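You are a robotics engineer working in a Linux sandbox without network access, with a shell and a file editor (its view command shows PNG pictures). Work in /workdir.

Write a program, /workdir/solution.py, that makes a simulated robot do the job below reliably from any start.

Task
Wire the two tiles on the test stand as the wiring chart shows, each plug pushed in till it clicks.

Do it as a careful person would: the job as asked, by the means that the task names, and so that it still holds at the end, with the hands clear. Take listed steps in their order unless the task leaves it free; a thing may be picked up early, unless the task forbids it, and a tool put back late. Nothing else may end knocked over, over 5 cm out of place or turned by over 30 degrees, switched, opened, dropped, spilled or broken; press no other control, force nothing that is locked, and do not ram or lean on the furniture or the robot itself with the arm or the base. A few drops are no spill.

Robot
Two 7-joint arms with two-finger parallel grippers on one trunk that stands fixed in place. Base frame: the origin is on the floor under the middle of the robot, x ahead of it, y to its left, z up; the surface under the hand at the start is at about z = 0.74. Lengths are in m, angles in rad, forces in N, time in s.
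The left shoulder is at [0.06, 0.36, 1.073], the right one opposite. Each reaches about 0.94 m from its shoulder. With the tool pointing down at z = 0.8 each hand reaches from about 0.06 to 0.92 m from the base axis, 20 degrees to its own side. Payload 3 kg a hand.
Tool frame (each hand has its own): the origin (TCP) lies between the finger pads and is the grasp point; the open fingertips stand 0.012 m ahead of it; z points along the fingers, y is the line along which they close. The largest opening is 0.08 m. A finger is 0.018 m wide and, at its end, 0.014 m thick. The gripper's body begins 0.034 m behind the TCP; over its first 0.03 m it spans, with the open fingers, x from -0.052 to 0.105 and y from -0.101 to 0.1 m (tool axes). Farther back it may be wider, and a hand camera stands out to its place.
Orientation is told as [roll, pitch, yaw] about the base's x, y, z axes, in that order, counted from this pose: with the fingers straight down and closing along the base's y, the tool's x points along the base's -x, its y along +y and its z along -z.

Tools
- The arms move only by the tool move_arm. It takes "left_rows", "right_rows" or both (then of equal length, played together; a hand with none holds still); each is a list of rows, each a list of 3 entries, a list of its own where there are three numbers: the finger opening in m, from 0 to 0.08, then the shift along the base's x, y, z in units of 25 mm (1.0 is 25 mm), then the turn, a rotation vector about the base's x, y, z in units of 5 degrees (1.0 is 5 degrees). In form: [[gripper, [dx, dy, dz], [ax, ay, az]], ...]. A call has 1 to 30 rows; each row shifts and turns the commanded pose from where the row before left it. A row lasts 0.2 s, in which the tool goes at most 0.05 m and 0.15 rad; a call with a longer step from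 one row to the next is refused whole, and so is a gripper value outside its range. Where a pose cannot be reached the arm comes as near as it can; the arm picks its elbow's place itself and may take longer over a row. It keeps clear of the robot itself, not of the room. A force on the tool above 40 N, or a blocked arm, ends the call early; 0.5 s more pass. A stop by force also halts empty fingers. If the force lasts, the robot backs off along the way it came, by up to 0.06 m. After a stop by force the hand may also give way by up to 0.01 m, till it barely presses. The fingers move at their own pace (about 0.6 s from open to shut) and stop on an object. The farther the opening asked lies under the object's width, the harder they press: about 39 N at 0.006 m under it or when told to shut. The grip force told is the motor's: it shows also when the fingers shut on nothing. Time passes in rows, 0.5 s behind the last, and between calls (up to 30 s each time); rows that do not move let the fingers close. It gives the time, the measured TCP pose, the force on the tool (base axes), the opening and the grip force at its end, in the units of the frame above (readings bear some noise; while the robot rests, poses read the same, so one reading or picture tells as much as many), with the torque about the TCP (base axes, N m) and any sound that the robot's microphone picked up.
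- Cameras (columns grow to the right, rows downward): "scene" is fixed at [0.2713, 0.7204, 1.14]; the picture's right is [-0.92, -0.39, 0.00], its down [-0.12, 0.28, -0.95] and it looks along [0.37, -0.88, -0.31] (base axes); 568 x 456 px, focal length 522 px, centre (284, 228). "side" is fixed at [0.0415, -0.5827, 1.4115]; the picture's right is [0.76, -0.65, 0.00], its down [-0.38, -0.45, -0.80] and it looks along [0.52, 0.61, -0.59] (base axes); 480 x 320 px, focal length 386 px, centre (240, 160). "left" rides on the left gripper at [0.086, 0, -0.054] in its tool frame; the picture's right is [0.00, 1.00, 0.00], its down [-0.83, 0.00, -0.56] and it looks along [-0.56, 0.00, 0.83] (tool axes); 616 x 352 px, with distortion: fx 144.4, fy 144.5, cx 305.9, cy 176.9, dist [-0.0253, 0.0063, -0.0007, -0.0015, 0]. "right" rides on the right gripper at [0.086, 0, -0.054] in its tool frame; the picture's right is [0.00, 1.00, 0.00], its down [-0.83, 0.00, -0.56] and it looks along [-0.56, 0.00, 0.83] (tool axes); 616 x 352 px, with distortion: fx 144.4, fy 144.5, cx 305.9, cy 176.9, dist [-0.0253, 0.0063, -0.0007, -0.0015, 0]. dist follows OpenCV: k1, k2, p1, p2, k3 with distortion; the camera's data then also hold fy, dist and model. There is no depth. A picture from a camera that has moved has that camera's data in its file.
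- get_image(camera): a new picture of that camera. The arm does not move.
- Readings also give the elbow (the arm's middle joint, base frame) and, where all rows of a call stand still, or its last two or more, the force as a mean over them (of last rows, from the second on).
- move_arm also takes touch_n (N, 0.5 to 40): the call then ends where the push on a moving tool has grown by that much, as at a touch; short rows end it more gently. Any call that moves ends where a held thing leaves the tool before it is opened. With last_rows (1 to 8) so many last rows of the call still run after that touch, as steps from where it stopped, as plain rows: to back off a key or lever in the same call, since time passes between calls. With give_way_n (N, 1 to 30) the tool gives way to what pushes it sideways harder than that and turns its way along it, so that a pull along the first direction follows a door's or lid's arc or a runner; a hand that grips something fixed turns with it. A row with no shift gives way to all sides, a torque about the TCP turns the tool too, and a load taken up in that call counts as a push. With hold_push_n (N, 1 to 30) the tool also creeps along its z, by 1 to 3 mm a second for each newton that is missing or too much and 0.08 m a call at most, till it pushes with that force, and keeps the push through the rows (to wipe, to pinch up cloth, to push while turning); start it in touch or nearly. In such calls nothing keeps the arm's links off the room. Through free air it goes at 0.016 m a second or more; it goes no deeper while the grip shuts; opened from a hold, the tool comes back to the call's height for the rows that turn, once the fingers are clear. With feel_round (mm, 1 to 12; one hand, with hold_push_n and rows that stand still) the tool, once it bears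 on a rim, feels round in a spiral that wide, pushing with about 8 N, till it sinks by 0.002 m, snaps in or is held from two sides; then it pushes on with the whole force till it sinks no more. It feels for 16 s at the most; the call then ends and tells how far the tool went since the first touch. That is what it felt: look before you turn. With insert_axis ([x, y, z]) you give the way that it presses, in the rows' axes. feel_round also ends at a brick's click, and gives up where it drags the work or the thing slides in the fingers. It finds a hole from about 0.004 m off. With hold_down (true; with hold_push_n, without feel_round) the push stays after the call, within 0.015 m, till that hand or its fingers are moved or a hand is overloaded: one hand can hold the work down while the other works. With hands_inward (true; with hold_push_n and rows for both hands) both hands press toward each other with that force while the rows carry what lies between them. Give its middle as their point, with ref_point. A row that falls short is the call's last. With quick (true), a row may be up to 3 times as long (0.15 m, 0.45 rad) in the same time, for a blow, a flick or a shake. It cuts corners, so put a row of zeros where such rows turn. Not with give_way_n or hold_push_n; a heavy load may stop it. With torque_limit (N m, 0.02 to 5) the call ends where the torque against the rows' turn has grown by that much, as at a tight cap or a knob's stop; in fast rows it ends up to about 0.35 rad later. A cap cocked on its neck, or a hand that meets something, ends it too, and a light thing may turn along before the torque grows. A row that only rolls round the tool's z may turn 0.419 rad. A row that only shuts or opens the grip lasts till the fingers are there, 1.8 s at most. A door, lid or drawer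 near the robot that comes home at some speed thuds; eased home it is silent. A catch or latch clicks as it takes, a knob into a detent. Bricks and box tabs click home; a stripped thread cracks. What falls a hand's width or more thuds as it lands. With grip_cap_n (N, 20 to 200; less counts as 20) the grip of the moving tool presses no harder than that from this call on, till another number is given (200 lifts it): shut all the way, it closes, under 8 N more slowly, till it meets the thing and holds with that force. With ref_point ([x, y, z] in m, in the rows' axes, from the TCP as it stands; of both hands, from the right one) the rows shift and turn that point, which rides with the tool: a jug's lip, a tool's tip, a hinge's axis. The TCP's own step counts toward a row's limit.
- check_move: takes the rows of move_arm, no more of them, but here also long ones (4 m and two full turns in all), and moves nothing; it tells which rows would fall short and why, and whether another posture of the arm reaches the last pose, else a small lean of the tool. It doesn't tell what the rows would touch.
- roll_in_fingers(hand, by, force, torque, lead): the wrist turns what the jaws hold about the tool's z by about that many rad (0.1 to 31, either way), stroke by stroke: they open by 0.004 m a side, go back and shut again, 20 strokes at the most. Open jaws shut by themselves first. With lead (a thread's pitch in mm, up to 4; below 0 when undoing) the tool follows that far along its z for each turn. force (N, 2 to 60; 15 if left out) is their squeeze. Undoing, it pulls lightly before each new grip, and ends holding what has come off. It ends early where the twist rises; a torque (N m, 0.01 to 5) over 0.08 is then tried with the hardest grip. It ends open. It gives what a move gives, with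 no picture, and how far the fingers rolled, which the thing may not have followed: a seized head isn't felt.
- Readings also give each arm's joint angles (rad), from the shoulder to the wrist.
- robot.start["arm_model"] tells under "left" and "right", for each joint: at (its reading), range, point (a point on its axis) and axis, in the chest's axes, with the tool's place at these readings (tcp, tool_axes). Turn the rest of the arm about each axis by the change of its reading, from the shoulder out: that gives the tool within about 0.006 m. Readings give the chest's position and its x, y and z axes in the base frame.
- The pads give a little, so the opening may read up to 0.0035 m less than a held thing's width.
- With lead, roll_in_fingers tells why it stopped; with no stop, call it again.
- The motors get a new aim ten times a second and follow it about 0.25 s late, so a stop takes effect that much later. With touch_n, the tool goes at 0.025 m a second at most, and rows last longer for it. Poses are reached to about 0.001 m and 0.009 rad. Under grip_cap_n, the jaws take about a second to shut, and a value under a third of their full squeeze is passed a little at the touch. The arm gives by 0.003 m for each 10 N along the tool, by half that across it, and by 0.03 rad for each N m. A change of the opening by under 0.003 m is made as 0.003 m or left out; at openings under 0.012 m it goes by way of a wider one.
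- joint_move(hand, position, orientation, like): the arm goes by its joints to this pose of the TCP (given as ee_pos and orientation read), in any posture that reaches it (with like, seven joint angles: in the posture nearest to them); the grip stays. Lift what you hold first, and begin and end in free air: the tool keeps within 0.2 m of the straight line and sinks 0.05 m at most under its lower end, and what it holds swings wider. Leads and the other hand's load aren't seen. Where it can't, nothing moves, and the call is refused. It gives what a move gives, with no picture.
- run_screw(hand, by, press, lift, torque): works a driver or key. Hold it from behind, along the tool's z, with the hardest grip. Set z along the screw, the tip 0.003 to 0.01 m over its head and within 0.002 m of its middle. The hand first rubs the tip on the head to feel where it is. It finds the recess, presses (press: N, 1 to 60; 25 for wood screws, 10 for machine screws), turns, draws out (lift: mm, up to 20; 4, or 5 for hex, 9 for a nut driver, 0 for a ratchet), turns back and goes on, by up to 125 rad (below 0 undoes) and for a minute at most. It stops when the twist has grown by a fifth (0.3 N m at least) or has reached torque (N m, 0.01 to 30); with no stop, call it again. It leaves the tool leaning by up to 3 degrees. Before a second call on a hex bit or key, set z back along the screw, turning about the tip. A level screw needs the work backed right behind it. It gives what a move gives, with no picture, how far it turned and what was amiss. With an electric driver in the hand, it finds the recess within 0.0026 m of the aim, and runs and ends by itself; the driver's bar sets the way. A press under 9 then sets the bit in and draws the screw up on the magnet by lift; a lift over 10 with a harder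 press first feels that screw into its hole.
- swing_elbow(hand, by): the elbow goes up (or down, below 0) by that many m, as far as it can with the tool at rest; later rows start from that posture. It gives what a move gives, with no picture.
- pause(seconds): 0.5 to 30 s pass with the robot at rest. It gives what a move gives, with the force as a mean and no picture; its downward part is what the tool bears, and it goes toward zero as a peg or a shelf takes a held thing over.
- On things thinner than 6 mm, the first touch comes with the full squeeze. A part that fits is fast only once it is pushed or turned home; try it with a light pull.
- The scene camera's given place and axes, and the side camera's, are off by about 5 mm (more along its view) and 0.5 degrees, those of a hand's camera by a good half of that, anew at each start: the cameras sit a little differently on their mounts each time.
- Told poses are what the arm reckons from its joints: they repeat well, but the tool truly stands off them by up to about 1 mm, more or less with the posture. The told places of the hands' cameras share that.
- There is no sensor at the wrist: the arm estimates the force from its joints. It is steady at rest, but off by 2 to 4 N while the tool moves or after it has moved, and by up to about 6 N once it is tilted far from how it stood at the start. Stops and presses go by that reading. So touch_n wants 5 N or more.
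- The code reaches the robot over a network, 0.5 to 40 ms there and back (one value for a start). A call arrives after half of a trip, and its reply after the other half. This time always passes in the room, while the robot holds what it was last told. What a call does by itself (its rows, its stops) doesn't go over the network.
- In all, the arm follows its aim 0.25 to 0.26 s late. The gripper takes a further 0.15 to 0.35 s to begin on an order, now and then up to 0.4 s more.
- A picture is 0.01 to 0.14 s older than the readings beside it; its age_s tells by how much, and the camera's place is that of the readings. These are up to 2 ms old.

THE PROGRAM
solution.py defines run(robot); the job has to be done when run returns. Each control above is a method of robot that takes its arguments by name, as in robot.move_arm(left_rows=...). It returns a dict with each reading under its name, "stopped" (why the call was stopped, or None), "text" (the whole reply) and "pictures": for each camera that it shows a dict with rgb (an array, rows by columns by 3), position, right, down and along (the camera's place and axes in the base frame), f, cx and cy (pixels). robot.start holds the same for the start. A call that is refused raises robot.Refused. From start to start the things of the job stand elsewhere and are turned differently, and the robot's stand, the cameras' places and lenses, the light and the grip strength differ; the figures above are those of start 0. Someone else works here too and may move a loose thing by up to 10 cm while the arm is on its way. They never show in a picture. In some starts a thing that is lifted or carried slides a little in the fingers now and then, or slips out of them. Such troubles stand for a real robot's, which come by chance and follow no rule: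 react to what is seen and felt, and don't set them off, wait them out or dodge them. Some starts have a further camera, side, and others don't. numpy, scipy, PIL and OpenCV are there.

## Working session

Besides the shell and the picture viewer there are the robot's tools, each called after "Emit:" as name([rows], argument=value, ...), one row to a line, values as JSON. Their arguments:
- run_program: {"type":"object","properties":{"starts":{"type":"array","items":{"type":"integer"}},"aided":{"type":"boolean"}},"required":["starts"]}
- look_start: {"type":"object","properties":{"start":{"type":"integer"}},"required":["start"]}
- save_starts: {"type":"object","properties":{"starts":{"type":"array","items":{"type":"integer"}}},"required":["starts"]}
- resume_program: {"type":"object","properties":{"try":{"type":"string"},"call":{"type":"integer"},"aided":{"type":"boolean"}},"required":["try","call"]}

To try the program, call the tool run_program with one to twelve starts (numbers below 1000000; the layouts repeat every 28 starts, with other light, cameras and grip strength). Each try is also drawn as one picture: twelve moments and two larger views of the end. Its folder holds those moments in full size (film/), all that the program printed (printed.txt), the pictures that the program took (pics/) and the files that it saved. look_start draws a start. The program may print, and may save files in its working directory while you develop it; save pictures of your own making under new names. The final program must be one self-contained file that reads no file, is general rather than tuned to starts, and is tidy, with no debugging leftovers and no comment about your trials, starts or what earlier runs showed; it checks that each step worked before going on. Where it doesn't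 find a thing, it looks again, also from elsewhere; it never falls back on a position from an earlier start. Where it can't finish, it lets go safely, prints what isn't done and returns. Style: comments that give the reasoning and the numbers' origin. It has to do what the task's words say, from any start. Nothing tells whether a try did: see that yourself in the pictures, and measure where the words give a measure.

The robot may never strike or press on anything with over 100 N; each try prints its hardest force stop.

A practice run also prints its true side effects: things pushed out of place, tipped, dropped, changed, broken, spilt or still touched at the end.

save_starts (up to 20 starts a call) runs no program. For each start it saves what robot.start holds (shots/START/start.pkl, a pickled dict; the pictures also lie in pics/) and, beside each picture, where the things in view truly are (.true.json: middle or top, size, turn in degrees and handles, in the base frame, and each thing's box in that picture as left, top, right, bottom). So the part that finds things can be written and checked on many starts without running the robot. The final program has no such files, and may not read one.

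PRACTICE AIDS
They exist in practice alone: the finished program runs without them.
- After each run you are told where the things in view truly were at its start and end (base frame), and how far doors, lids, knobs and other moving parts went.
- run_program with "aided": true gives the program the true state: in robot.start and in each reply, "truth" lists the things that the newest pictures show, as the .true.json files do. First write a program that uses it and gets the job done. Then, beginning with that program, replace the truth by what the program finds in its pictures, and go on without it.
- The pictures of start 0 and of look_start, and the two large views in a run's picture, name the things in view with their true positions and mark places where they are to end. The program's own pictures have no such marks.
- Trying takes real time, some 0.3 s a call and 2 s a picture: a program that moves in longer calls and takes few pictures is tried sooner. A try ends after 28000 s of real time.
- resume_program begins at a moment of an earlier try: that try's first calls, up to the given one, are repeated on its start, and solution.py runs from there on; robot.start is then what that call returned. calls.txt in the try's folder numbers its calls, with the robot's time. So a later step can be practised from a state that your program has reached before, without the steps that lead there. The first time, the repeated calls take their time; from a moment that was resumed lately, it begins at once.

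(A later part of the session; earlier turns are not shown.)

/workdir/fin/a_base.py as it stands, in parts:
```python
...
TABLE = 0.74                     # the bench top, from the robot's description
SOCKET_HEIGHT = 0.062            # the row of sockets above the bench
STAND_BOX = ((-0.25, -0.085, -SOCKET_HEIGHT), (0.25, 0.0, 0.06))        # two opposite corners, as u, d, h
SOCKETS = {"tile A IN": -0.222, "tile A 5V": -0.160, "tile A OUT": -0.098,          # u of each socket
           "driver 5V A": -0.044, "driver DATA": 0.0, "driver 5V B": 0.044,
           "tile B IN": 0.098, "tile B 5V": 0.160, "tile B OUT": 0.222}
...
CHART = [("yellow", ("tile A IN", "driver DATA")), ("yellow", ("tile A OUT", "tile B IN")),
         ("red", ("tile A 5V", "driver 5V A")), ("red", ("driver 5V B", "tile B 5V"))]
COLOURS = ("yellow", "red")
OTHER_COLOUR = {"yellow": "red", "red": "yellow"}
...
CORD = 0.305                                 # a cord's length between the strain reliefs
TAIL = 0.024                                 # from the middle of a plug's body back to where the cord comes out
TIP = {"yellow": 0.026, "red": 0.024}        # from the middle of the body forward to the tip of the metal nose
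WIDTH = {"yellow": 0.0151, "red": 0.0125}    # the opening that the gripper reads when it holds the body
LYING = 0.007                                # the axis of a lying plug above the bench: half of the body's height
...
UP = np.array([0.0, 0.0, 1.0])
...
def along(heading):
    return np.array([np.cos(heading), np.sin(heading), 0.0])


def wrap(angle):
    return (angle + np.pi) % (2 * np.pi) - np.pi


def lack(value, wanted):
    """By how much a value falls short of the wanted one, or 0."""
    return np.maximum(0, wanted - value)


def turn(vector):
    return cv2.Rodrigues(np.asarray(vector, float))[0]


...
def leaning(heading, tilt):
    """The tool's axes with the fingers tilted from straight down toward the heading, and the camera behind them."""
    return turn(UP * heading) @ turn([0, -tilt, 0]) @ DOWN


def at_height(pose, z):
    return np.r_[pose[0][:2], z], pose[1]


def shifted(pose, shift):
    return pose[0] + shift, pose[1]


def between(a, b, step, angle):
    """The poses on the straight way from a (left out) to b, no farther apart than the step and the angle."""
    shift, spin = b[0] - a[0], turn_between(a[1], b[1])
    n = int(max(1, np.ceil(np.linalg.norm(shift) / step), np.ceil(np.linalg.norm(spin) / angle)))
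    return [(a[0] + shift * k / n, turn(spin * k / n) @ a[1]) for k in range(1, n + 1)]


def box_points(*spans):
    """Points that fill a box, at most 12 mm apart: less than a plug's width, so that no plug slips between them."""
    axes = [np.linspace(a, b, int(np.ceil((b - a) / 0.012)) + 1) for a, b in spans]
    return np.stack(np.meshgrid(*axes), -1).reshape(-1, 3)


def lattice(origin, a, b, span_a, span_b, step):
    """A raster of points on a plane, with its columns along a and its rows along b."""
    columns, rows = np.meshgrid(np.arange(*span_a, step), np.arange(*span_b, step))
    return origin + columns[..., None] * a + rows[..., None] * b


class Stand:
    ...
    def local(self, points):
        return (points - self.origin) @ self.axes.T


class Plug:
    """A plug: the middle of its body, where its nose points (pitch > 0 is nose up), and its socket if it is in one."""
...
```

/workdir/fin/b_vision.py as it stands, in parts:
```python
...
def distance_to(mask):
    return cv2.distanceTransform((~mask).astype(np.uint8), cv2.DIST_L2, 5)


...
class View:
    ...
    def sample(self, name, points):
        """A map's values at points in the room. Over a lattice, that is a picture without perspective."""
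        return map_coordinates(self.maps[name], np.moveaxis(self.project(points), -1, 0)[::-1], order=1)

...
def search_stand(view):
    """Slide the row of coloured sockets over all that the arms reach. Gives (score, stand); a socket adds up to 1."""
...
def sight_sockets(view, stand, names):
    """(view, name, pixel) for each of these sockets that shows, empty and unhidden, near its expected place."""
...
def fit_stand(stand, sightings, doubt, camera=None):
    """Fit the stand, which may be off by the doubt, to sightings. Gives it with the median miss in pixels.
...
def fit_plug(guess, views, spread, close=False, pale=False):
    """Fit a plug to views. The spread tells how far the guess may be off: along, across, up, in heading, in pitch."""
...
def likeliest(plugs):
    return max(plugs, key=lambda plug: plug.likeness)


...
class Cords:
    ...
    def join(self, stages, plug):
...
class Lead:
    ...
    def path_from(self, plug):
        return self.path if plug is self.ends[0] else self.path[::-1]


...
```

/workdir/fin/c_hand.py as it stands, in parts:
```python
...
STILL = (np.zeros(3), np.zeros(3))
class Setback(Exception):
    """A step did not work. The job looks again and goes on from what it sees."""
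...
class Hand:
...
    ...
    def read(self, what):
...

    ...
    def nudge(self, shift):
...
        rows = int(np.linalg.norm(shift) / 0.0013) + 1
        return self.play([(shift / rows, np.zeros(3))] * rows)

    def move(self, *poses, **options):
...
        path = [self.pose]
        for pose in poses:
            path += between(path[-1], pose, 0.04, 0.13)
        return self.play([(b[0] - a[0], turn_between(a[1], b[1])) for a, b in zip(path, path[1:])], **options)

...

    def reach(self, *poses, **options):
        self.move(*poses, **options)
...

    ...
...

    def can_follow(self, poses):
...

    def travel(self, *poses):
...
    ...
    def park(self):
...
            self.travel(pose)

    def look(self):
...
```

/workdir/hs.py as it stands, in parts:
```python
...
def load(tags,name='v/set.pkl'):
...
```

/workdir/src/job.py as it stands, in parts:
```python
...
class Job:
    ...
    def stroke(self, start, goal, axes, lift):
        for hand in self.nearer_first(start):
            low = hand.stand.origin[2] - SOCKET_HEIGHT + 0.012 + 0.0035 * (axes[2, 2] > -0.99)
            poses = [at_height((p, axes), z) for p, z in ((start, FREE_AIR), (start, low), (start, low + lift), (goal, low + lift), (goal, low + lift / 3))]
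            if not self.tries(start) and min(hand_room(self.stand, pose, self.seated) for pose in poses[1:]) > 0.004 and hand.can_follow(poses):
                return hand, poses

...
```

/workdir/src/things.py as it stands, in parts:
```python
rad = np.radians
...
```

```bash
        a, b = np.moveaxis(np.abs((points - points[cell]) @ turn(UP * heading)), -1, 0)[:2]
        best[(a < 0.03) & (b < 0.013)] = 0

    def outdone(plug, other):
        same_way = abs(wrap(plug.heading - other.heading)) < np.pi / 2
        return plug.coincides(other) and other.likeness > plug.likeness + (0 if same_way else 0.2)

    return [plug for plug in plugs if plug.likeness > 0.55 and not any(outdone(plug, other) for other in plugs)]


# ----------------------------------------------------------------------------------------------------------------------
# Pairing the plugs. Leads of a colour look alike and may cross, so only the cord tells which two plugs are one lead.
# ----------------------------------------------------------------------------------------------------------------------

STRIDE = 0.005          # the step in which cords are followed; a step over bare mat costs 2
UNSEEN = 60             # the cost at which a lead is no longer believed: that of half a cord over bare mat
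CLEAR_MARGIN = 8        # a pairing is sure when each other pairing costs this much more: 20 mm of missing cord


class Cords:
    """The cords of one colour in a view, as they appear on the bench."""

    def __init__(self, view, colour):
        self.eye, self.step, self.height = view.eye, 0.0015, TABLE + 0.002      # a cord is about 3 mm thick
        self.corner = self.eye[:2] - (0.35, 0.6)
        points = lattice(np.r_[self.corner, self.height], along(0), along(np.pi / 2), (0, 0.8), (0, 1.2), self.step)
        own, other = (cv2.GaussianBlur(view.sample(c, points), (0, 0), 1.2) for c in (colour, OTHER_COLOUR[colour]))
        # Under the other colour and outside the picture a cord may run unseen, so a step there costs only 0.8.
        self.cost = 2 * np.minimum(np.clip(1 - own / 0.7, 0, 1), np.clip(1 - other, 0.4, 1))
        self.cost[~view.shows(points, 2)] = 0.8

    def outlet(self, plug):
        """Where a plug's cord seems to set out on the bench, as x + iy, and in which direction."""
        relief = (plug.centre - plug.axes[:, 0] * back for back in (TAIL - 0.01, TAIL))
        a, b = (self.eye + (p - self.eye) * (self.eye[2] - self.height) / (self.eye[2] - p[2]) for p in relief)
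        return complex(*b[:2]), np.angle(complex(*(b - a)[:2]))

    def follow(self, plug):
        """A beam search from a plug: for each stride, the 400 cheapest ways so far.

        A cord is stiff, so bends cost too. That takes the search straight through crossings.
        """
        place, heading = self.outlet(plug)
        places, headings, costs, stages = np.array([place]), np.array([heading]), np.zeros(1), []
        bends = rad(np.array([-34, -22, -14, -8, -4, 0, 4, 8, 14, 22, 34]))
        for _ in range(int(0.42 / STRIDE)):
            parents = np.repeat(np.arange(len(places)), len(bends))
            headings = (headings[:, None] + bends).ravel()
            places = places[parents] + STRIDE * np.exp(1j * headings)
            cells = np.array([places.imag - self.corner[1], places.real - self.corner[0]]) / self.step
            costs = (costs[:, None] + (bends / rad(15)) ** 2).ravel()
            costs += map_coordinates(self.cost, cells, order=1, cval=2)
            # Of ways with nearly the same place and heading only the cheapest stays, which keeps the beam wide.
            order = np.argsort(costs)
            keys = np.array([cells[0] // 2, cells[1] // 2, headings % (2 * np.pi) // 0.15]).T @ [1e6, 1e2, 1]
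            keep = order[np.sort(np.unique(keys[order], return_index=True)[1])[:400]]
            places, headings, costs = places[keep], headings[keep], costs[keep]
            stages.append((places, headings, costs, parents[keep]))
        return stages

    def join(self, stages, plug):
        """(cost, path) of the best of those ways that runs into this plug's tail after about a cord's length."""
        end, heading = self.outlet(plug)
        length, slack = (0.35, 0.03) if plug.socket else (CORD, 0.015)      # a cord that hangs nearer looks longer
        best = (np.inf, 0, 0)
        for k, (places, headings, costs, _) in enumerate(stages):
            total = costs + np.abs(places - end) / 0.002 + (wrap(headings - heading - np.pi) / 0.4) ** 2
            total += (((k + 1) * STRIDE - length) / slack) ** 2
            best = min(best, (total.min(), k, total.argmin()))
        cost, k, i = best
        path = []
        for places, _, _, parents in stages[k::-1]:
            path.append([places[i].real, places[i].imag, self.height])
            i = parents[i]
        return cost, np.array(path[::-1])


class Lead:
    """Two plugs and the path of their cord. The first plug is loose, the second may be in a socket."""

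    def __init__(self, ends, path, cost):
        self.ends, self.path, self.cost, self.margin = ends, path, cost, np.inf

    def apart_from(self, other):
        return not any(a.coincides(b) for a in self.ends for b in other.ends)

    def partner(self, plug):
        return self.ends[plug is self.ends[0]]

    def path_from(self, plug):
        return self.path if plug is self.ends[0] else self.path[::-1]


def find_leads(view, stand, colour, seated, strangers=()):
    """The leads of a colour that are still to be wired, each with its margin over the best pairing without it.

    Strangers are plugs as they lay before the last one went in. One that has not stirred since is hardly its partner.
    """
    links = [set(link) for link_colour, link in CHART if link_colour == colour and not set(link) <= seated]
    if not links:
        return []
    cords, loose = Cords(view, colour), find_plugs(view, stand, colour, seated)
    fixed = [Plug(colour, stand.point(SOCKETS[socket], 0.016), stand.heading, socket=socket)
             for link in links for socket in link & seated]
    leads = []
    for plug in loose:
        stages = cords.follow(plug)
        unstirred = max((np.exp(-(np.linalg.norm(plug.centre - old.centre) / 0.007) ** 2
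                                - (wrap(plug.heading - old.heading) / rad(6)) ** 2) for old in strangers), default=0)
        for end in loose + fixed:
            if not end.coincides(plug):
                cost, path = cords.join(stages, end)
                cost += 40 * sum(lack(p.likeness, 0.9) for p in (plug, end) if not p.socket)
                cost += 1.5 * CLEAR_MARGIN * unstirred * bool(end.socket)
                if cost < UNSEEN:
                    leads.append(Lead((plug, end), path, cost))

    # The leads are chosen together: no plug belongs to two, and there are only as many as the chart has left.
    choices = [[]] + [[lead] for lead in leads]
    if len(links) == 2:
        choices += [[a, b] for a, b in combinations(leads, 2) if a.apart_from(b)]
    choices = [c for c in choices if sum(not lead.ends[1].socket for lead in c) <= len(links) - len(fixed)]

    def total(choice):
        return sum(lead.cost - UNSEEN for lead in choice)

    best = min(choices, key=total)
    for lead in best:
        rivals = [c for c in choices if not any(set(other.ends) == set(lead.ends) for other in c)]
        lead.margin = min(map(total, rivals)) - total(best)
    return best


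E
cat > fin/c_hand.py <<'E'
# ----------------------------------------------------------------------------------------------------------------------
# The arms
# ----------------------------------------------------------------------------------------------------------------------

FREE_AIR = TABLE + 0.19     # above the stand's top even if joint_move sinks by its 0.05 m
CARRY = TABLE + 0.122       # a plug carried this high clears the wired cords, and the camera looks down on the sockets
SKIM = TABLE + 0.035        # a plug carried this low clears lying things, and its cord stays on the bench
TUG = 9                     # a touch that ends a move: twice the error of the force reading while the tool moves
STILL = (np.zeros(3), np.zeros(3))


class Setback(Exception):
    """A step did not work. The job looks again and goes on from what it sees."""


class Arm:
    """An arm's kinematics, to choose a posture in which a whole course of poses is within reach.

    Between joint moves the arm only follows the tool, so a posture badly chosen runs into a joint's end on the way.
    """

    def __init__(self, readings, name):
        model = readings["arm_model"][name]
        self.side = 1 if name == "left" else -1
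        self.chest = np.array(readings["chest position"])
        self.at, self.range = np.array(model["at"]), np.array(model["range"])
        self.points, self.axes = np.array(model["point"]), np.array(model["axis"])
        self.axes /= np.linalg.norm(self.axes, axis=1)[:, None]
        self.tcp, self.tool = np.array(model["tcp"]), np.array(model["tool_axes"]).T
        self.shoulder = self.chest + self.points[0]

    def forward(self, joints):
        """The tool's place and axes, and each joint's point and axis. Joint 3 is the elbow, joint 4 the wrist."""
        rotation, shift, points, axes = np.eye(3), self.chest, [], []
        for point, axis, angle in zip(self.points, self.axes, joints - self.at):
            points.append(rotation @ point + shift)
            axes.append(rotation @ axis)
            rotation = rotation @ turn(axis * angle)
            shift = points[-1] - rotation @ point
        return rotation @ self.tcp + shift, rotation @ self.tool, np.array(points), np.array(axes)

    def solve(self, joints, pose, swing=None, rounds=4):
        """Damped least squares toward a pose; a radian counts as 0.3 m. Gives (joints, miss, the joints' points).

        The swing is a weak wish for how far the elbow stands out of the upright plane through shoulder and wrist.
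        """
        for _ in range(rounds):
            place, tool, points, axes = self.forward(joints)
            miss = np.r_[pose[0] - place, 0.3 * cv2.Rodrigues(pose[1] @ tool.T)[0].ravel()]
            jacobian, error = np.vstack([np.cross(axes, place - points).T, 0.3 * axes.T]), miss
            if swing is not None:
                out = np.cross(UP, points[4] - self.shoulder)
                out *= self.side / np.linalg.norm(out)
                row = np.cross(axes, points[3] - points) @ out * (np.arange(7) < 3)
                jacobian = np.vstack([jacobian, 0.1 * row])
                error = np.r_[miss, 0.1 * (swing - (points[3] - self.shoulder) @ out)]
            step = jacobian.T @ np.linalg.solve(jacobian @ jacobian.T + 2e-5 * np.eye(len(error)), error)
            size = np.abs(step).max()
            joints = np.clip(joints + step * min(1.0, 0.3 / (size + 1e-9)), *self.range.T)
            if size < 2e-3:
                break
        return joints, np.linalg.norm(miss), points

    def posture(self, pose, swing):
        """Solve from a guess with the elbow up, the shoulder turned to the place and the wrist to the heading."""
        reach = pose[0] - self.shoulder
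        azimuth, heading = np.arctan2(reach[1], reach[0]), np.arctan2(-pose[1][1, 0], -pose[1][0, 0])
        guess = np.array([-self.side * azimuth, 0.5, 0, 1.9, 0, 0.6, self.side * (heading - azimuth)])
        return self.solve(guess, pose, swing, 40)

    def reserve(self, joints, miss, points):
        """The least reserve of a posture, roughly in rad: below 0 it is too tight, and 0.15 is ample."""
        to_ends = min((joints - self.range[:, 0]).min(), (self.range[:, 1] - joints).min()) - 0.1
        to_straight = joints[3] - 0.55
        # A rack stands beside the robot, so the elbow and the forearm go at most 0.04 m outside the shoulder.
        to_rack = 0.40 - max(self.side * points[3, 1], self.side * points[3:5, 1].mean())
        return min(to_ends, to_straight, 4 * to_rack, 0.15) - 100 * max(0, miss - 0.003)

    def plan(self, poses):
        """(least reserve on the course, joints at its first pose) for the best of a few swings of the elbow."""
        best = (-np.inf, None)
        path = [pose for a, b in zip(poses, poses[1:]) for pose in between(a, b, 0.04, 0.15)]
        for swing in (0, -0.05, 0.05, -0.1, 0.1, -0.16):
            first = state = self.posture(poses[0], swing)
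            score = self.reserve(*state)
            for pose in path:
                if score <= best[0]:
                    break
                state = self.solve(state[0], pose)
                score = min(score, self.reserve(*state))
            score -= 0.5 * abs(swing)
            if score > best[0]:
                best = (score, first[0])
        return best


class Hand:
    """One hand with its arm and camera. Both hands keep the robot's latest reply in the same readings."""

    def __init__(self, robot, readings, name):
        self.robot, self.readings, self.name = robot, readings, name
        self.arm, self.camera = Arm(readings, name), Camera(readings["pictures"][name], self.pose)
        self.side = self.arm.side
        self.opening, self.clicked = 0.08, False
        self.stand = None       # the stand as this hand measures it, so that the arm's own error drops out

    def read(self, what):
        return np.array(self.readings[f"{self.name}_{what}"])

    @property
    def pose(self):
        return self.read("ee_pos"), Rotation.from_euler("xyz", self.read("orientation")).as_matrix() @ DOWN

    @property
    def holding(self):
        """The fingers are told to shut, and something keeps them at least half a cord's thickness apart."""
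        return self.opening == 0 and self.read("width") > 0.0015

    def play(self, steps, **options):
        """Run (shift, turn) steps as rows, in move_arm's units of 25 mm and 5 degrees. Tells whether it was stopped."""
        rows = [[self.opening, (shift / 0.025).tolist(), (np.degrees(spin) / 5).tolist()] for shift, spin in steps]
        for first in range(0, len(rows), 30):
            reply = self.robot.move_arm(**{f"{self.name}_rows": rows[first:first + 30]}, **options)
            self.readings.update(reply)
            self.clicked |= "snap" in (reply.get("heard") or "")
            if reply["stopped"]:
                return True
        return False

    def nudge(self, shift):
        """Shift the commanded pose slowly. Unlike move, this keeps the push that the arm's give has built up."""
        rows = int(np.linalg.norm(shift) / 0.0013) + 1
        return self.play([(shift / rows, np.zeros(3))] * rows)

    def move(self, *poses, **options):
        """Go through poses on straight lines, in rows a little under move_arm's limits of 0.05 m and 0.15 rad."""
        path = [self.pose]
        for pose in poses:
            path += between(path[-1], pose, 0.04, 0.13)
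        return self.play([(b[0] - a[0], turn_between(a[1], b[1])) for a, b in zip(path, path[1:])], **options)

    def is_at(self, pose, within=0.005):
        return np.linalg.norm(self.pose[0] - pose[0]) <= within

    def reach(self, *poses, **options):
        self.move(*poses, **options)
        if not self.is_at(poses[-1]):
            raise Setback(f"the {self.name} hand was held up on its way")

    def grip(self, opening):
        self.opening = opening
        if self.play([STILL]):      # a stop halts the fingers too
            self.play([STILL])

    def let_go(self):
        """Open only a little, so as not to push the neighbours about, and rise."""
        self.grip(min(max(self.opening, self.read("width") + 0.008), 0.08))
        self.move(at_height(self.pose, FREE_AIR))

    def can_follow(self, poses):
        """The course is within the arm's reach, and stays a gripper's width short of the other hand's parking place."""
        return all(self.side * place[1] > -0.25 for place, _ in poses) and self.arm.plan(poses)[0] > -0.05

    def travel(self, *poses):
        """Go through free air to the first pose, in a posture that suits those to follow."""
        if self.pose[0][2] < FREE_AIR - 0.01:
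            self.reach(at_height(self.pose, FREE_AIR))
        place, axes = poses[0]
        with suppress(self.robot.Refused):      # where the joints find no way, the straight line is left
            self.readings.update(self.robot.joint_move(
                hand=self.name, position=place.tolist(), like=self.arm.plan(poses)[1].tolist(),
                orientation=Rotation.from_matrix(axes @ DOWN).as_euler("xyz").tolist()))
        if not self.is_at(poses[0]):
            self.reach(poses[0])

    def park(self):
        """Wait high up and as far out as the forearm may go, out of the other hand's way."""
        pose = np.array([0.47, 0.42 * self.side, 1.1]), DOWN
        if not self.is_at(pose, 0.01):
            self.travel(pose)

    def look(self):
        self.play([STILL])          # a picture is older than the readings, so the arm comes to rest first
        return View(self.robot.get_image(camera=self.name)["pictures"][self.name]["rgb"], self.camera, self.pose)


E
```

```text
(no output)
```

```bash
cd /workdir; cat > fin/d_plan.py <<'E'
# ----------------------------------------------------------------------------------------------------------------------
# Where there is room for the hand, and where a plug should lie
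# ----------------------------------------------------------------------------------------------------------------------

# The fingers take a plug from above and behind. They must lean by 21 degrees or more for the gripper's body to clear
# the stand's top at a socket, and by 27 at the most for the camera to clear the bench at a lying plug. The full lean
# holds a plug best against tipping nose up, and leaves the wrist 6 degrees to make up for it if it does.
LEAST_TILT, TILT, FULL_TILT = rad([21, 23, 27])
# The TCP from the body's middle: so high that the leaning fingertips just clear the bench, and so far back that they
# close on the middle of the body.
GRIP_POINT = np.array([-0.004, 0, 0.0085])
ROOM = 0.022            # between a plug's middle and a hanging cord: half a body, and half the cord's uncertainty

# The gripper in its tool frame: body (front, rear and the bulge opposite the camera), camera and half-open fingers.
HULL = np.vstack([box_points((-0.022, 0.022), (-0.101, 0.101), (-0.046, -0.034)),
                  box_points((-0.032, 0.032), (-0.101, 0.101), (-0.11, -0.058)),
                  box_points((-0.052, -0.03), (-0.03, 0.03), (-0.08, -0.044)),
                  box_points((0.075, 0.11), (-0.02, 0.02), (-0.09, -0.05)),
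                  box_points((-0.009, 0.009), (-0.033, 0.033), (-0.034, 0.012))])
# A plug from above in its own frame: the body, and the line from strain relief to nose.
FOOTPRINT = np.vstack([box_points((-0.014, 0.014), (-0.008, 0.008), (0, 0)),
                       box_points((-TAIL, TAIL), (-0.004, 0.004), (0, 0))])

# A way to take a plug. The slew turns the hand off the plug's heading; the closing pads then turn the plug in line.
Grip = namedtuple("Grip", "slew tilt opening")


def grip_pose(plug, grip):
    """The hand's pose for a grip. It follows the pitch of a plug that a twisted cord holds up at one end."""
    tilt = np.clip(grip.tilt + plug.pitch * np.cos(grip.slew), -rad(25), FULL_TILT)
    return plug.centre + plug.axes @ turn(UP * grip.slew) @ GRIP_POINT, leaning(plug.heading + grip.slew, tilt)


def in_rectangle(points, place, heading, ahead, aside):
    x, y, _ = ((points - place) @ turn(UP * heading)).T
    return ((x > ahead[0]) & (x < ahead[1]) & (np.abs(y) < aside)).any()


def under_fingers(points, place, heading, opening):
    """The fingertips are 18 mm wide and 14 mm thick; 2 to 3 mm are added all round."""
    return in_rectangle(points, place, heading, (-0.012, 0.015), opening / 2 + 0.016)


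def under_camera(points, place, heading):
    """At the full lean, the camera's edge 0.12 m behind the TCP comes down to below the top of a lying plug."""
    return in_rectangle(points, place, heading, (-0.13, -0.1), 0.025)


def hand_room(stand, pose, wired):
    """The gap between the gripper and the stand, with a plug standing 40 mm out of each wired socket."""
    points = stand.local(pose[0] + HULL @ pose[1].T)
    boxes = [STAND_BOX] + [((SOCKETS[s] - 0.008, 0, -SOCKET_HEIGHT), (SOCKETS[s] + 0.008, 0.04, 0.007)) for s in wired]
    return min(np.linalg.norm(np.maximum(lack(points, low), lack(high, points)), axis=1).min()
               for low, high in np.array(boxes))


def cord_room(stand, points, wired):
    """How far points on the bench are from being under the cords of wired sockets; below 0 inside a loop."""
    u, d, _ = np.moveaxis(stand.local(points), -1, 0)
    room = np.ones_like(u)
    for _, link in CHART:
        ends = [SOCKETS[socket] for socket in link if socket in wired]
        if len(ends) == 1:      # the cord comes straight out, and is down on the bench after 0.1 m
            room = np.minimum(room, np.hypot(u - ends[0], np.maximum(d - 0.1, 0)))
        elif ends:              # half an ellipse, not quite as deep as the cord would reach if it were drawn to a V
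            half, drop = abs(ends[1] - ends[0]) / 2, SOCKET_HEIGHT - LYING
            depth = 0.85 * np.sqrt((CORD / 2) ** 2 - half ** 2 - drop ** 2)
            x, y = u - np.mean(ends), np.maximum(d - 0.04, 1e-6)
            room = np.minimum(room, np.hypot(x, y) * (1 - 1 / np.hypot(x / half, y / depth)))
    return room


class Scene:
    """What one view from above shows on the bench. The first lead is the one that is being wired."""

    def __init__(self, view, stand, leads):
        self.view, self.stand, self.leads = view, stand, leads
        self.loose = [plug for lead in leads for plug in lead.ends if not plug.socket]

    def plug_points(self, but=None):
        outlines = [plug.centre + FOOTPRINT @ plug.axes.T for plug in self.loose if plug is not but]
        return np.vstack([np.empty((0, 3)), *outlines])

    def cord_points(self, but=None):
        return np.vstack([lead.path_from(but)[6:] if but in lead.ends else lead.path for lead in self.leads])


class Site:
    """A loose plug in its scene, and the ways to bring it to a better place, which is to last while these are wired.

    A place's fault is in metres of detour: a wish counts a few times the distance by which it is missed, a must 20
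    times or more.
    """

    def __init__(self, scene, lead, plug, wired, socket=None):
        self.scene, self.stand, self.plug, self.wired = scene, scene.stand, plug, wired
        self.path, self.partner = lead.path_from(plug), lead.partner(plug)
        self.toward = self.stand.lying(SOCKETS[socket], 0.1) if socket else plug.centre
        # A map of the distance to the nearest other plug or cord, as far out as is safely short of the bench's edge.
        self.step, self.span = 0.002, (-0.45, 0.45)
        points = lattice(self.stand.lying(0), self.stand.right, -self.stand.inward, self.span, (0, 0.27), self.step)
        empty = (sum(scene.view.sample(colour, points - UP * 0.005) for colour in COLOURS) < 0.5).astype(np.uint8)
        cv2.polylines(empty, [self.cells(self.path).round().astype(np.int32)], False, 1, 6)
        cv2.circle(empty, self.cells(plug.centre).round().astype(int).tolist(), 12, 1, -1)
        self.gaps = distance_to(empty == 0) * self.step
        self.places = points[::5, ::5].reshape(-1, 3)

    def cells(self, points):
        return (self.stand.local(points)[..., :2] - (self.span[0], 0)) / self.step

    def gap(self, points):
        return map_coordinates(self.gaps, self.cells(np.atleast_2d(points)).T[::-1], order=1, mode="nearest")

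    def fault(self, places):
        u, d, _ = self.stand.local(places).T
        span = np.linalg.norm(places - self.partner.centre, axis=1)
        # It must lie clear of the wired cords, far enough out for the gripper to turn, and before the stand.
        fault = 20 * (lack(cord_room(self.stand, places, self.wired), 0.04) + lack(d, 0.095) + lack(0.33, np.abs(u)))
        # It should lie well out, with room for the fingers, and near where it has to go.
        fault += 3 * lack(0.16, d) + 5 * lack(self.gap(places), 0.035) + np.linalg.norm(places - self.toward, axis=1)
        # The cord must stay slack from a seated partner; a loose partner should be neither crowded nor pulled along.
        return fault + (20 * lack(0.25, span) if self.partner.socket else 3 * lack(span, 0.07) + lack(0.2, span))

    def spots(self):
        """The four best places, apart from each other, in case the arm cannot reach the first."""
        faults, spots = self.fault(self.places), []
        for _ in range(4):
            spots.append(self.places[faults.argmin()])
            faults[np.linalg.norm(self.places - spots[-1], axis=1) < 0.045] = np.inf
        return spots

    def drags(self, seated):
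        """(where to pinch the cord, its heading there, where to take it), best first. The plug trails behind."""
        stand, places, drags = self.stand, self.places, []
        offsets = self.plug.centre - places
        distances = np.linalg.norm(offsets, axis=1)
        for k in range(3, min(len(self.path) - 10, 36), 2):
            point, trail = self.path[k], TAIL + (k + 1) * STRIDE
            faults = self.fault(places + offsets * np.minimum(1, trail / np.maximum(distances, 1e-6))[:, None])
            faults += 0.3 * np.linalg.norm(places - point, axis=1)
            # The hand must stay off the stand and the wired cords, and go far enough to take the plug along.
            faults += 20 * (lack(stand.local(places)[:, 1], 0.08) + lack(distances, trail + 0.02))
            for share in (0.3, 0.6, 1):
                faults += 20 * lack(cord_room(stand, point + share * (places - point), seated), 0.015)
            if self.partner.socket:     # a taut cord would pull the stand along
                outlet = self.partner.centre - TAIL * stand.inward
                faults += 40 * lack(CORD - k * STRIDE - 0.025, np.linalg.norm(places - outlet, axis=1))
            # The pinch needs room, also from the cord's own other parts, and a short trail is steered best.
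            rest = np.r_[self.path[:max(k - 8, 0)], self.path[k + 8:]]
            gap = min(self.gap(point)[0], np.linalg.norm(rest - point, axis=1).min())
            fault = faults.min() + 40 * lack(cord_room(stand, point, seated), ROOM) + 15 * lack(gap, 0.025)
            fault += 0.5 * trail
            if self.partner.socket:     # farther from the plug the cord may be on its way up to the socket
                fault += 8 * lack(0.09, trail)
            course = self.path[k - 2] - self.path[k + 2]
            drags.append((fault, point, np.arctan2(course[1], course[0]), places[faults.argmin()]))
        return [drag[1:] for drag in sorted(drags, key=lambda drag: drag[0])]

    def rakes(self, seated):
        """(from, to) for the shut fingertips, to draw out a plug that lies crosswise within 0.14 m of the stand."""
        stand, rakes = self.stand, []
        things = np.vstack([self.scene.plug_points(), self.scene.cord_points()])
        gain = 0.14 - stand.local(self.plug.centre)[1]
        if gain < 0.015 or abs(wrap(self.plug.heading - stand.heading)) < rad(45):
            return []
        # The tips go down behind the body or else behind the cord, which gives the more the farther from the plug.
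        for k, point in enumerate([self.plug.centre - 0.008 * self.plug.axes[:, 0], *self.path[:17:4]]):
            u, d, _ = stand.local(point)
            behind = [stand.point(u, d - back) for back in np.arange(0.018, 0.05, 0.004)]
            free = [p for p in behind if not under_fingers(things, p - 0.003 * stand.inward, stand.heading, 0.004)]
            goal = stand.point(u, min(d + gain + 0.015 * (k - 1), 0.22))
            if free and cord_room(stand, np.linspace(free[0], goal, 6), seated).min() > 0.02:
                rakes.append((free[0], goal))
        return rakes


E
cat > fin/e_job.py <<'E'
# ----------------------------------------------------------------------------------------------------------------------
# The job
# ----------------------------------------------------------------------------------------------------------------------

HOLD_DOWN = 24          # on the stand's top: its friction then takes a plug's push, with 16 N to spare to the arm's stop
GIVE = 0.0003           # the arm's give for each newton, from the robot's description
# Where to aim in turn, as u and h from the socket's middle: twice at the middle, then round it by what it forgives.
AIMS = ((0, 0), (0, 0), (0, 0.002), (0, -0.002), (0.002, 0), (-0.002, 0))


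class Job:
    def __init__(self, robot):
        self.robot, readings = robot, dict(robot.start)
        self.left, self.right = self.hands = [Hand(robot, readings, name) for name in ("left", "right")]
        self.stand, self.stand_known = None, False
        self.seated = set()     # the sockets in which a plug has clicked
        self.strangers = []     # see find_leads
        self.reached_for = []   # where the fingers went down since the last click, so that no failure is kept up
        self.askew = 0          # how often a plug has sat askew in the fingers since the last click

    def other(self, hand):
        return self.right if hand is self.left else self.left

    def nearer_first(self, point):
        return sorted(self.hands, key=lambda hand: -hand.side * point[1])

    def bring(self, hand, *poses):
        self.other(hand).park()
        hand.travel(*poses)

    def empty_sockets(self):
        return [name for name in SOCKETS if name not in self.seated]

    def unwired(self):
        return [(colour, link) for colour, link in CHART if not set(link) <= self.seated]

    def times_reached_for(self, point):
        return sum(np.linalg.norm((point - old)[:2]) < 0.012 for old in self.reached_for)

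    # ---- Looking

    def locate_stand(self):
        """Look over the bench from one place after another, until two thirds of the sockets' score is seen."""
        for place in ((0.5, 0.05, 0.98), (0.5, -0.12, 0.98), (0.42, 0.18, 1.0), (0.56, -0.02, 1.02)):
            hand = self.nearer_first(place)[0]
            self.bring(hand, (np.array(place), leaning(0, rad(10))))
            score, stand = search_stand(hand.look())
            if score > 6 and all(self.measure_stand(each, stand) for each in (hand, self.other(hand))):
                self.stand, self.stand_known = hand.stand, True
                return
        raise Setback("the test stand was not found")

    def measure_stand(self, hand, stand):
        """Measure the stand with a hand's camera and, the first time, that camera's mount along with it."""
        # The u on the hand's own side, d, h, turn and tilt of each view. The low ones are where the plugs will go
        # in, and are left out when cords hang there.
        low = [] if self.seated else [(0.06, 0.05, 0.02, 0, 23), (0.16, 0.05, 0.02, 0, 23)]
        places = [(0.12, 0.08, 0.13, 0, 10), (0.1, 0.06, 0.08, 0, 0), (0.06, 0.10, 0.06, -25, 23), *low,
                  (0.16, 0.10, 0.06, 25, 23)]
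        views = []

        def pose(u, d, h, slew, tilt):
            return stand.point(-hand.side * u, d, h), leaning(stand.heading - hand.side * rad(slew), rad(tilt))

        def sightings():
            return [sighting for view in views for sighting in sight_sockets(view, stand, self.empty_sockets())]

        self.bring(hand, *[pose(*place) for place in places])
        for place in places:
            hand.reach(pose(*place))
            views.append(hand.look())
            if len(views) == 2:     # the two high views must bear the stand out before the hand goes down before it
                if len(sightings()) < len(self.empty_sockets()) / 2:
                    return False
                stand, _ = fit_stand(stand, sightings(), 0.02)
        for _ in range(2):
            stand, miss = fit_stand(stand, sightings(), 0.02, None if hand.stand else hand.camera)
        if miss > 0.6:              # half as much again as a sighting's own error
            return False
        hand.stand = stand
        return True

    def overview(self, u):
        """Look down on the bench before the stand. That also checks the stand's place, and that no plug came out."""
        if not self.stand_known:
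            self.locate_stand()
        # Leaning back by 10 degrees, the camera has both the bench's edge and the sockets in view.
        pose = self.stand.point(u, 0.125, 0.13), leaning(self.stand.heading, rad(-10))
        hand = self.nearer_first(pose[0])[0]
        self.bring(hand, pose)
        view = hand.look()
        sightings = sight_sockets(view, hand.stand, SOCKETS)
        if sightings:           # a shift of less than half the sockets' search range is made up for when aiming
            moved = np.linalg.norm(fit_stand(hand.stand, sightings, 0.01)[0].origin - hand.stand.origin) > 0.007
        else:                   # fingers and cords can hide a few empty sockets, but not five
            moved = sum(abs(SOCKETS[name] - u) < 0.25 for name in self.empty_sockets()) > 4
        if moved:
            self.stand_known = False
            raise Setback("the test stand has moved")
        self.seated -= {name for _, name, _ in sightings}
        return view

    def across(self, lead):
        return np.mean([self.stand.local(plug.centre)[0] for plug in lead.ends])

    def find_lead(self, colour, link):
        """The scene round a link's lead: the one that is begun, or else the outermost one on the link's side."""
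        middle, begun, best = np.mean([SOCKETS[socket] for socket in link]), self.seated & set(link), None
        outward = -1 if middle < -0.01 else 1
        first = middle * (1.8 if colour == "red" else 0.6)      # red leads are best sought outside the yellow ones
        for offset in (0, 0.13, -0.13, 0.24):
            u = np.clip(first + outward * offset, -0.32, 0.32)
            view = self.overview(u)
            leads = find_leads(view, self.stand, colour, self.seated, self.strangers)
            fitting = [lead for lead in leads if {lead.ends[1].socket} - {None} == begun]
            if not fitting:
                continue
            lead = max(fitting, key=lambda lead: outward * self.across(lead))
            # One view is enough if the cord is followed well, the pairing is sure, and it is not seen from aside.
            doubt = lack(UNSEEN / 2, lead.cost) + lack(lead.margin, CLEAR_MARGIN)
            doubt += 200 * lack(0.16, abs(self.across(lead) - u))
            if not best or doubt < best[0]:
                best = doubt, view, [lead] + [other for other in leads if other is not lead]
            if doubt == 0:
                break
        if not best:
            raise Setback(f"no {colour} lead was found")
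        _, view, leads = best
        return Scene(view, self.stand, leads + find_leads(view, self.stand, OTHER_COLOUR[colour], self.seated))

    # ---- Choosing the next step

    def grips(self, scene, plug, wired, ways=((0, FULL_TILT), (0, TILT)), patience=2):
        """The best grips on a plug that have room while these sockets are wired. A way is (half turn, tilt)."""
        if cord_room(self.stand, plug.centre, wired) < ROOM or self.times_reached_for(plug.centre) >= patience:
            return []
        plugs, cords, rated = scene.plug_points(but=plug), scene.cord_points(but=plug), []
        # The play is what the open fingers leave beside the body: less where neighbours are close.
        for (rank, (flip, tilt)), slew, play in product(enumerate(ways), rad([0, 12, -12, 24, -24, 36, -36]),
                                                        (0.013, 0.006)):
            grip = Grip(flip + slew, tilt, WIDTH[plug.colour] / np.cos(slew) + 0.018 * abs(np.tan(slew)) + play)
            pose = grip_pose(plug, grip)
            spot = pose[0], plug.heading + grip.slew
            blocked = under_fingers(plugs, *spot, grip.opening) or (tilt > TILT and under_camera(plugs, *spot))
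            if not blocked and hand_room(self.stand, pose, wired) > 0.005:
                on_cord = under_fingers(cords, *spot, grip.opening)
                rated.append((abs(slew) + 0.1 * rank + 0.15 * (play < 0.01) + 0.5 * on_cord, grip))
        return [grip for _, grip in sorted(rated)[:8]]

    def first_end(self, lead, link):
        """Which plug goes first into which socket, so that its partner is left lying free: (plug, socket)."""
        ends = sorted(lead.ends, key=lambda plug: self.stand.local(plug.centre)[0])

        def trouble(i, j):
            """The partner should not be pulled along, nor end under the hanging cord; left is best put to left."""
            u, partner = SOCKETS[link[j]], ends[1 - i]
            span = np.linalg.norm(self.stand.point(u, 0.04) - partner.centre + TAIL * partner.axes[:, 0])
            aside = (self.stand.local(partner.centre)[0] - u) * (1 - 2 * i)
            way = abs(self.stand.local(ends[i].centre)[0] - u)
            return lack(0.17, span) + 1.5 * lack(aside, 0.07) + 0.04 * (i != j) + 0.05 * way

        i, j = min(product((0, 1), repeat=2), key=lambda choice: trouble(*choice))
        return ends[i], link[j]

    def clear_way(self, scene, link):
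        """Move one plug of another lead that this link's cord would bury or shut in. Tells whether it did."""
        after = self.seated | set(link)
        for lead in scene.leads[1:]:
            for plug in (end for end in lead.ends if not end.socket):
                buried = cord_room(self.stand, plug.centre, link) < ROOM
                if buried or (self.grips(scene, plug, self.seated) and not self.grips(scene, plug, after)):
                    # A red plug has to stay free through both yellow links.
                    before_it = {s for colour, sockets in CHART for s in sockets if colour == "yellow" != plug.colour}
                    if self.relocate(Site(scene, lead, plug, after | before_it)):
                        return True
        return False

    def advance(self, colour, link, make_room):
        """Take one step toward a link: put a plug in, or move one to a better place."""
        scene = self.find_lead(colour, link)
        lead = scene.leads[0]
        if make_room and self.clear_way(scene, link):
            return
        sure = lead.margin >= CLEAR_MARGIN
        if lead.ends[1].socket:
            plug, (socket,) = lead.ends[0], set(link) - self.seated
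        else:
            plug, socket = self.first_end(lead, link)
            partner, (second,), then = lead.partner(plug), set(link) - {socket}, self.seated | {socket}
            if make_room and not self.grips(scene, partner, then):
                if self.relocate(Site(scene, lead, partner, then, second)):
                    return
            self.strangers = [end for end in scene.loose if end is not plug and not (end is partner and sure)]
        site = Site(scene, lead, plug, self.seated, socket)
        # The second plug decides what is joined. While its pairing is unsure it is only moved, which shows its cord.
        if sure or not lead.ends[1].socket:
            # Each hand serves the sockets of its own half, which leaves the other half to the holding hand.
            hands = [hand for hand in self.nearer_first(plug.centre + self.stand.point(SOCKETS[socket]))
                     if hand.side * SOCKETS[socket] <= 0]
            for grip, hand in product(self.grips(scene, plug, self.seated), hands):
                home = self.stand.point(SOCKETS[socket], 0.017, GRIP_POINT[2]), leaning(self.stand.heading, grip.tilt)
                onward = [self.stage(socket, grip), home]
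                if hand.can_follow(self.course(grip_pose(plug, grip), onward)):
                    self.connect(hand, site, grip, socket, onward)
                    return
        if not self.relocate(site):
            self.reached_for.clear()
            raise Setback("neither hand can get at the plug or its cord")

    # ---- Taking a plug and putting it down

    def course(self, pose, onward):
        """Down to a grip's pose, up again, out from the stand if it lies beside it, and on through further poses."""
        (u, d, _), height = self.stand.local(pose[0]), max(onward[0][0][2], pose[0][2])
        clear = self.stand.point(u, max(d, 0.05)), pose[1]
        return [at_height(pose, FREE_AIR), pose, at_height(pose, height), at_height(clear, height), *onward]

    def close_in(self, hand, site, grip):
        """Measure a plug anew on the way down to it, first from 0.14 m above the bench and then from 0.05 m above it."""
        def checked(plug):
            if plug.likeness < 0.6:
                raise Setback("the plug is not where it was seen")
            return plug

        seen, overview, lying = site.plug, site.scene.view, hand.stand.lying(0)[2]
        hand.reach(at_height(grip_pose(seen, grip), TABLE + 0.14))
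        above = hand.look()
        plug = flat = fit_plug(Plug(seen.colour, np.r_[seen.centre[:2], lying], seen.heading), [above],
                               (0.01, 0.01, 0, 0.3, 0))
        if flat.likeness < 0.75:    # it may hang from its cord, higher up on the ray along which it was seen
            ray = overview.eye - seen.centre
            guesses = [Plug(seen.colour, seen.centre + ray * rise / ray[2], seen.heading)
                       for rise in (0.012, 0.024, 0.036)]
            plug = likeliest([flat] + [fit_plug(guess, [overview, above], (0.01, 0.01, 0.01, 0.3, 0.3))
                                       for guess in guesses])
        hand.reach((grip_pose(checked(plug), grip)[0] + UP * 0.05, hand.pose[1]), touch_n=TUG)
        near = hand.look()
        if plug is flat:
            plug = flat = fit_plug(flat, [near], (0.004, 0.004, 0, 0.3, 0), close=True)
        # Two views also give height and pitch. Where these are within their own error, lying flat is the surer fit.
        guesses = [plug, Plug(seen.colour, plug.centre + UP * 0.006, plug.heading, plug.pitch - 0.4)]
        plug = likeliest(fit_plug(guess, [above, near], (0.006, 0.003, 0.006, 0.2, 0.3), close=True)
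                         for guess in guesses)
        return checked(flat if abs(plug.pitch) < rad(5) and plug.centre[2] < lying + 0.003 else plug)

    def pick(self, hand, site, grip, onward):
        """Take a plug and carry it to the first onward pose. Gives its middle in the tool's frame."""
        self.reached_for.append(site.plug.centre)
        self.bring(hand, *self.course(grip_pose(site.plug, grip), onward))
        hand.opening = grip.opening
        plug = self.close_in(hand, site, grip)
        pose = grip_pose(plug, grip)
        if hand_room(self.stand, pose, self.seated) < 0.002:
            raise Setback("the plug lies too near the stand")
        hand.reach(shifted(pose, UP * 0.025), pose, touch_n=TUG)
        hand.grip(0)
        # A data plug on its side reads 2 mm narrower, and a cord caught beside the body 3 mm wider.
        if not -0.0015 < hand.read("width") - WIDTH[plug.colour] < 0.0025:
            raise Setback("the fingers did not close on the plug alone")
        pose = hand.pose
        for _ in range(2):          # a single stop may be the force reading's error; a second one is a taut cord
            stopped = hand.move(*self.course(hand.pose, onward[:1])[2:], touch_n=TUG)
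            if not hand.holding:
                raise Setback("the plug slipped out of the fingers")
            if not stopped:
                return (plug.centre - pose[0]) @ pose[1] * (1, 0, 1)        # the pads centre it between them
        self.put_down(hand, pose)
        raise Setback("a cord is caught")

    def put_down(self, hand, pose):
        """Lower a plug to just above the bench, or onto whatever lies there, before letting go."""
        for _ in range(3):
            hand.move(at_height(pose, hand.pose[0][2]), shifted(pose, UP * 0.002), touch_n=TUG)
            if hand.is_at(pose, 0.025) or not hand.holding:
                break
        hand.let_go()

    # ---- Moving a plug to a better place. Each way tells whether it could be used.

    def relocate(self, site):
        return self.carry(site) or self.rake(site) or self.drag(site)

    def carry(self, site):
        """Take the plug by any grip, also upright or from its nose, and lay it down pointing toward the stand."""
        plug, stand = site.plug, self.stand
        grips = self.grips(site.scene, plug, self.seated, list(product((0, np.pi), (TILT, 0))), patience=3)
        for grip, spot, hand in product(grips, site.spots(), self.nearer_first(plug.centre)):
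            held_heading = plug.heading + np.arctan(np.tan(grip.slew))
            swing = np.clip(wrap(stand.heading - held_heading), -rad(100), rad(100))    # what the wrist can turn
            source, goal = grip_pose(plug, grip), grip_pose(Plug(plug.colour, spot, plug.heading + swing), grip)
            low = at_height(goal, SKIM)
            free = stand.local(source[0])[1] > 0.03 and all(
                hand_room(stand, pose, self.seated) > 0.005 and cord_room(stand, pose[0], self.seated) > 0.015
                for pose in between(self.course(source, [low])[3], low, 0.02, 0.2))
            onward = [low if free else at_height(goal, CARRY), goal]
            if hand_room(stand, goal, self.seated) > 0.005 and hand.can_follow(self.course(source, onward)):
                self.pick(hand, site, grip, onward)
                self.put_down(hand, goal)
                return True
        return False

    def begin_stroke(self, source, goal, heading, tilt, lift, opening):
        """Set the fingertips on the bench for a stroke. Gives the hand and the stroke's further poses, or None."""
        tips = 0.012 * np.cos(tilt) + 0.009 * np.sin(tilt)          # the fingertips' lowest edge below the TCP
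        axes = leaning(heading, tilt)
        for hand in self.nearer_first(source):
            low = hand.stand.origin[2] - SOCKET_HEIGHT + tips
            heights = FREE_AIR, low, low + lift, low + lift, low + lift / 3
            poses = [at_height((place, axes), z) for place, z in zip([source] * 3 + [goal] * 2, heights)]
            room = min(hand_room(self.stand, pose, self.seated) for pose in poses[1:])
            if not self.times_reached_for(source) and room > 0.004 and hand.can_follow(poses):
                self.reached_for.append(source)
                self.bring(hand, *poses)
                hand.opening = opening
                hand.reach(at_height(poses[1], TABLE + 0.08), touch_n=TUG)
                hand.move(poses[1], touch_n=6)
                return hand, poses[2:]
        return None

    def rake(self, site):
        """Draw the plug away from the stand with the nearly shut fingertips."""
        for source, goal in site.rakes(self.seated):
            if stroke := self.begin_stroke(source, goal, self.stand.heading, TILT, 0, 0.004):
                hand, poses = stroke
                hand.move(poses[-1], touch_n=TUG)
                hand.move(shifted(hand.pose, 0.012 * self.stand.inward + 0.005 * UP), touch_n=TUG)   # come off it
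                hand.move(at_height(hand.pose, FREE_AIR))
                return True
        return False

    def drag(self, site):
        """Pinch the cord where it lies free, and pull the plug out by it."""
        plugs, inward = site.scene.plug_points(), self.stand.heading
        for (source, heading, goal), flip in product(site.drags(self.seated), (0, np.pi)):
            heading = inward + np.arctan(np.tan(heading - inward)) + flip
            if under_fingers(plugs, source, heading, 0.024):
                continue
            if stroke := self.begin_stroke(source, goal, heading, 0, 0.01, 0.024):
                hand, poses = stroke
                hand.grip(0)
                if not hand.holding:
                    raise Setback("the fingers missed the cord")
                hand.move(*poses, touch_n=TUG)
                hand.grip(0.016)
                hand.let_go()
                return True
        return False

    # ---- Plugging in

    def stage(self, socket, grip, aside=0.0):
        """The pose before and above a socket from which the camera sees both the held plug and the sockets."""
        place = self.stand.point(SOCKETS[socket] + aside, 0.05)
        return at_height((place, leaning(self.stand.heading, grip.tilt)), CARRY)

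    def connect(self, hand, site, grip, socket, onward):
        """Take a plug and push it into its socket. If it does not go in, it is laid back on the bench."""
        # The look is taken from a little aside, where the plug does not hide the socket, and first the cord's side.
        aside = 0.025 * np.sign(self.stand.local(site.partner.centre)[0] - SOCKETS[socket])
        held = self.pick(hand, site, grip, [self.stage(socket, grip, aside), *onward])
        try:
            for attempt, (u, h) in enumerate(AIMS):
                nose, axes = self.take_aim(hand, site.plug.colour, held, grip, trust=1 if attempt % 2 else 0.5)
                front = hand.stand.point(SOCKETS[socket] + u, 0.005, h) - axes @ nose, axes
                hand.reach(self.stage(socket, grip))
                with self.stand_held_down(self.other(hand), socket):
                    # The first push is gentle. Later ones go as near to the arm's own stop at 40 N as a step allows.
                    if self.push_home(hand, front, *((22, 36) if attempt else (15, 30))):
                        self.seated.add(socket)
                        self.reached_for, self.askew = [], 0
                        hand.grip(0.026)        # 5 mm beside the body, and still clear of the next socket's plug
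                        hand.move(shifted(hand.pose, UP * 0.06 - self.stand.inward * 0.015))
                        return
                aside = -aside
                hand.reach(self.stage(socket, grip, aside), touch_n=TUG)
            raise Setback("the plug does not go in")
        finally:
            if hand.holding:
                hand.move(self.stage(socket, grip), touch_n=2 * TUG)
                self.other(hand).park()
                goals = [grip_pose(Plug(site.plug.colour, spot, hand.stand.heading), grip._replace(slew=0))
                         for spot in site.spots()]
                self.put_down(hand, next((goal for goal in goals if hand.can_follow([hand.pose, goal])), goals[0]))

    def take_aim(self, hand, colour, held, grip, trust):
        """Measure the sockets and the held plug in one picture, so that the camera's error is the same for both.

        Gives the nose's tip in the tool's frame, and the tool's axes that point the plug straight in. From behind,
        the plug is seen no better than it was on the bench, so a small slide is believed only as far as the trust.
        """
        view, (place, axes) = hand.look(), hand.pose
        if not hand.holding:
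            raise Setback("the plug slipped out of the fingers")
        if sightings := sight_sockets(view, hand.stand, self.empty_sockets()):
            hand.stand, _ = fit_stand(hand.stand, sightings, 0.002)
        expected = Plug(colour, place + axes @ held, hand.stand.heading)
        plug = fit_plug(expected, [view], (0.001, 0.002, 0.003, 0, 0.2), close=True, pale=True)
        slide = (plug.centre - expected.centre) @ expected.axes
        # The wrist makes up for pitch between the least tilt and 34 degrees, and the socket takes 3 more.
        tilts = LEAST_TILT, rad(34)
        upright = tilts[0] - rad(3) < grip.tilt - plug.pitch < tilts[1] + rad(3)
        if plug.likeness < 0.5 or not upright or np.abs(slide).max() > 0.005:
            self.askew += 1
            if self.askew % 3:      # where new grips change nothing, the picture may be wrong: the push will tell
                raise Setback("the plug sits askew in the fingers")
            trust = float(plug.likeness > 0.8)
        elif plug.pitch > rad(3) or abs(slide[2]) > 0.0025:         # beyond the fit's error, so it has truly slid
            trust = 1
        centre = expected.centre + expected.axes @ (slide * (trust, 1, trust))
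        plug = Plug(colour, centre, expected.heading, trust * plug.pitch)
        # Pushed nose up, a plug buckles at the pads and jams, so the aim errs by a degree the other way.
        tilt = np.clip(grip.tilt - plug.pitch - rad(1), *tilts)
        return (plug.centre + TIP[colour] * plug.axes[:, 0] - place) @ axes, leaning(plug.heading, tilt)

    @contextmanager
    def stand_held_down(self, holder, socket):
        """Press the shut fingertips on the stand's top, at its front edge, where they also keep it from tipping."""
        # The holder keeps a gripper's width from the socket, and leans away from the other hand.
        u = np.clip(SOCKETS[socket] - holder.side * 0.22, -0.225, 0.225)
        heading = self.stand.heading - holder.side * rad(60)
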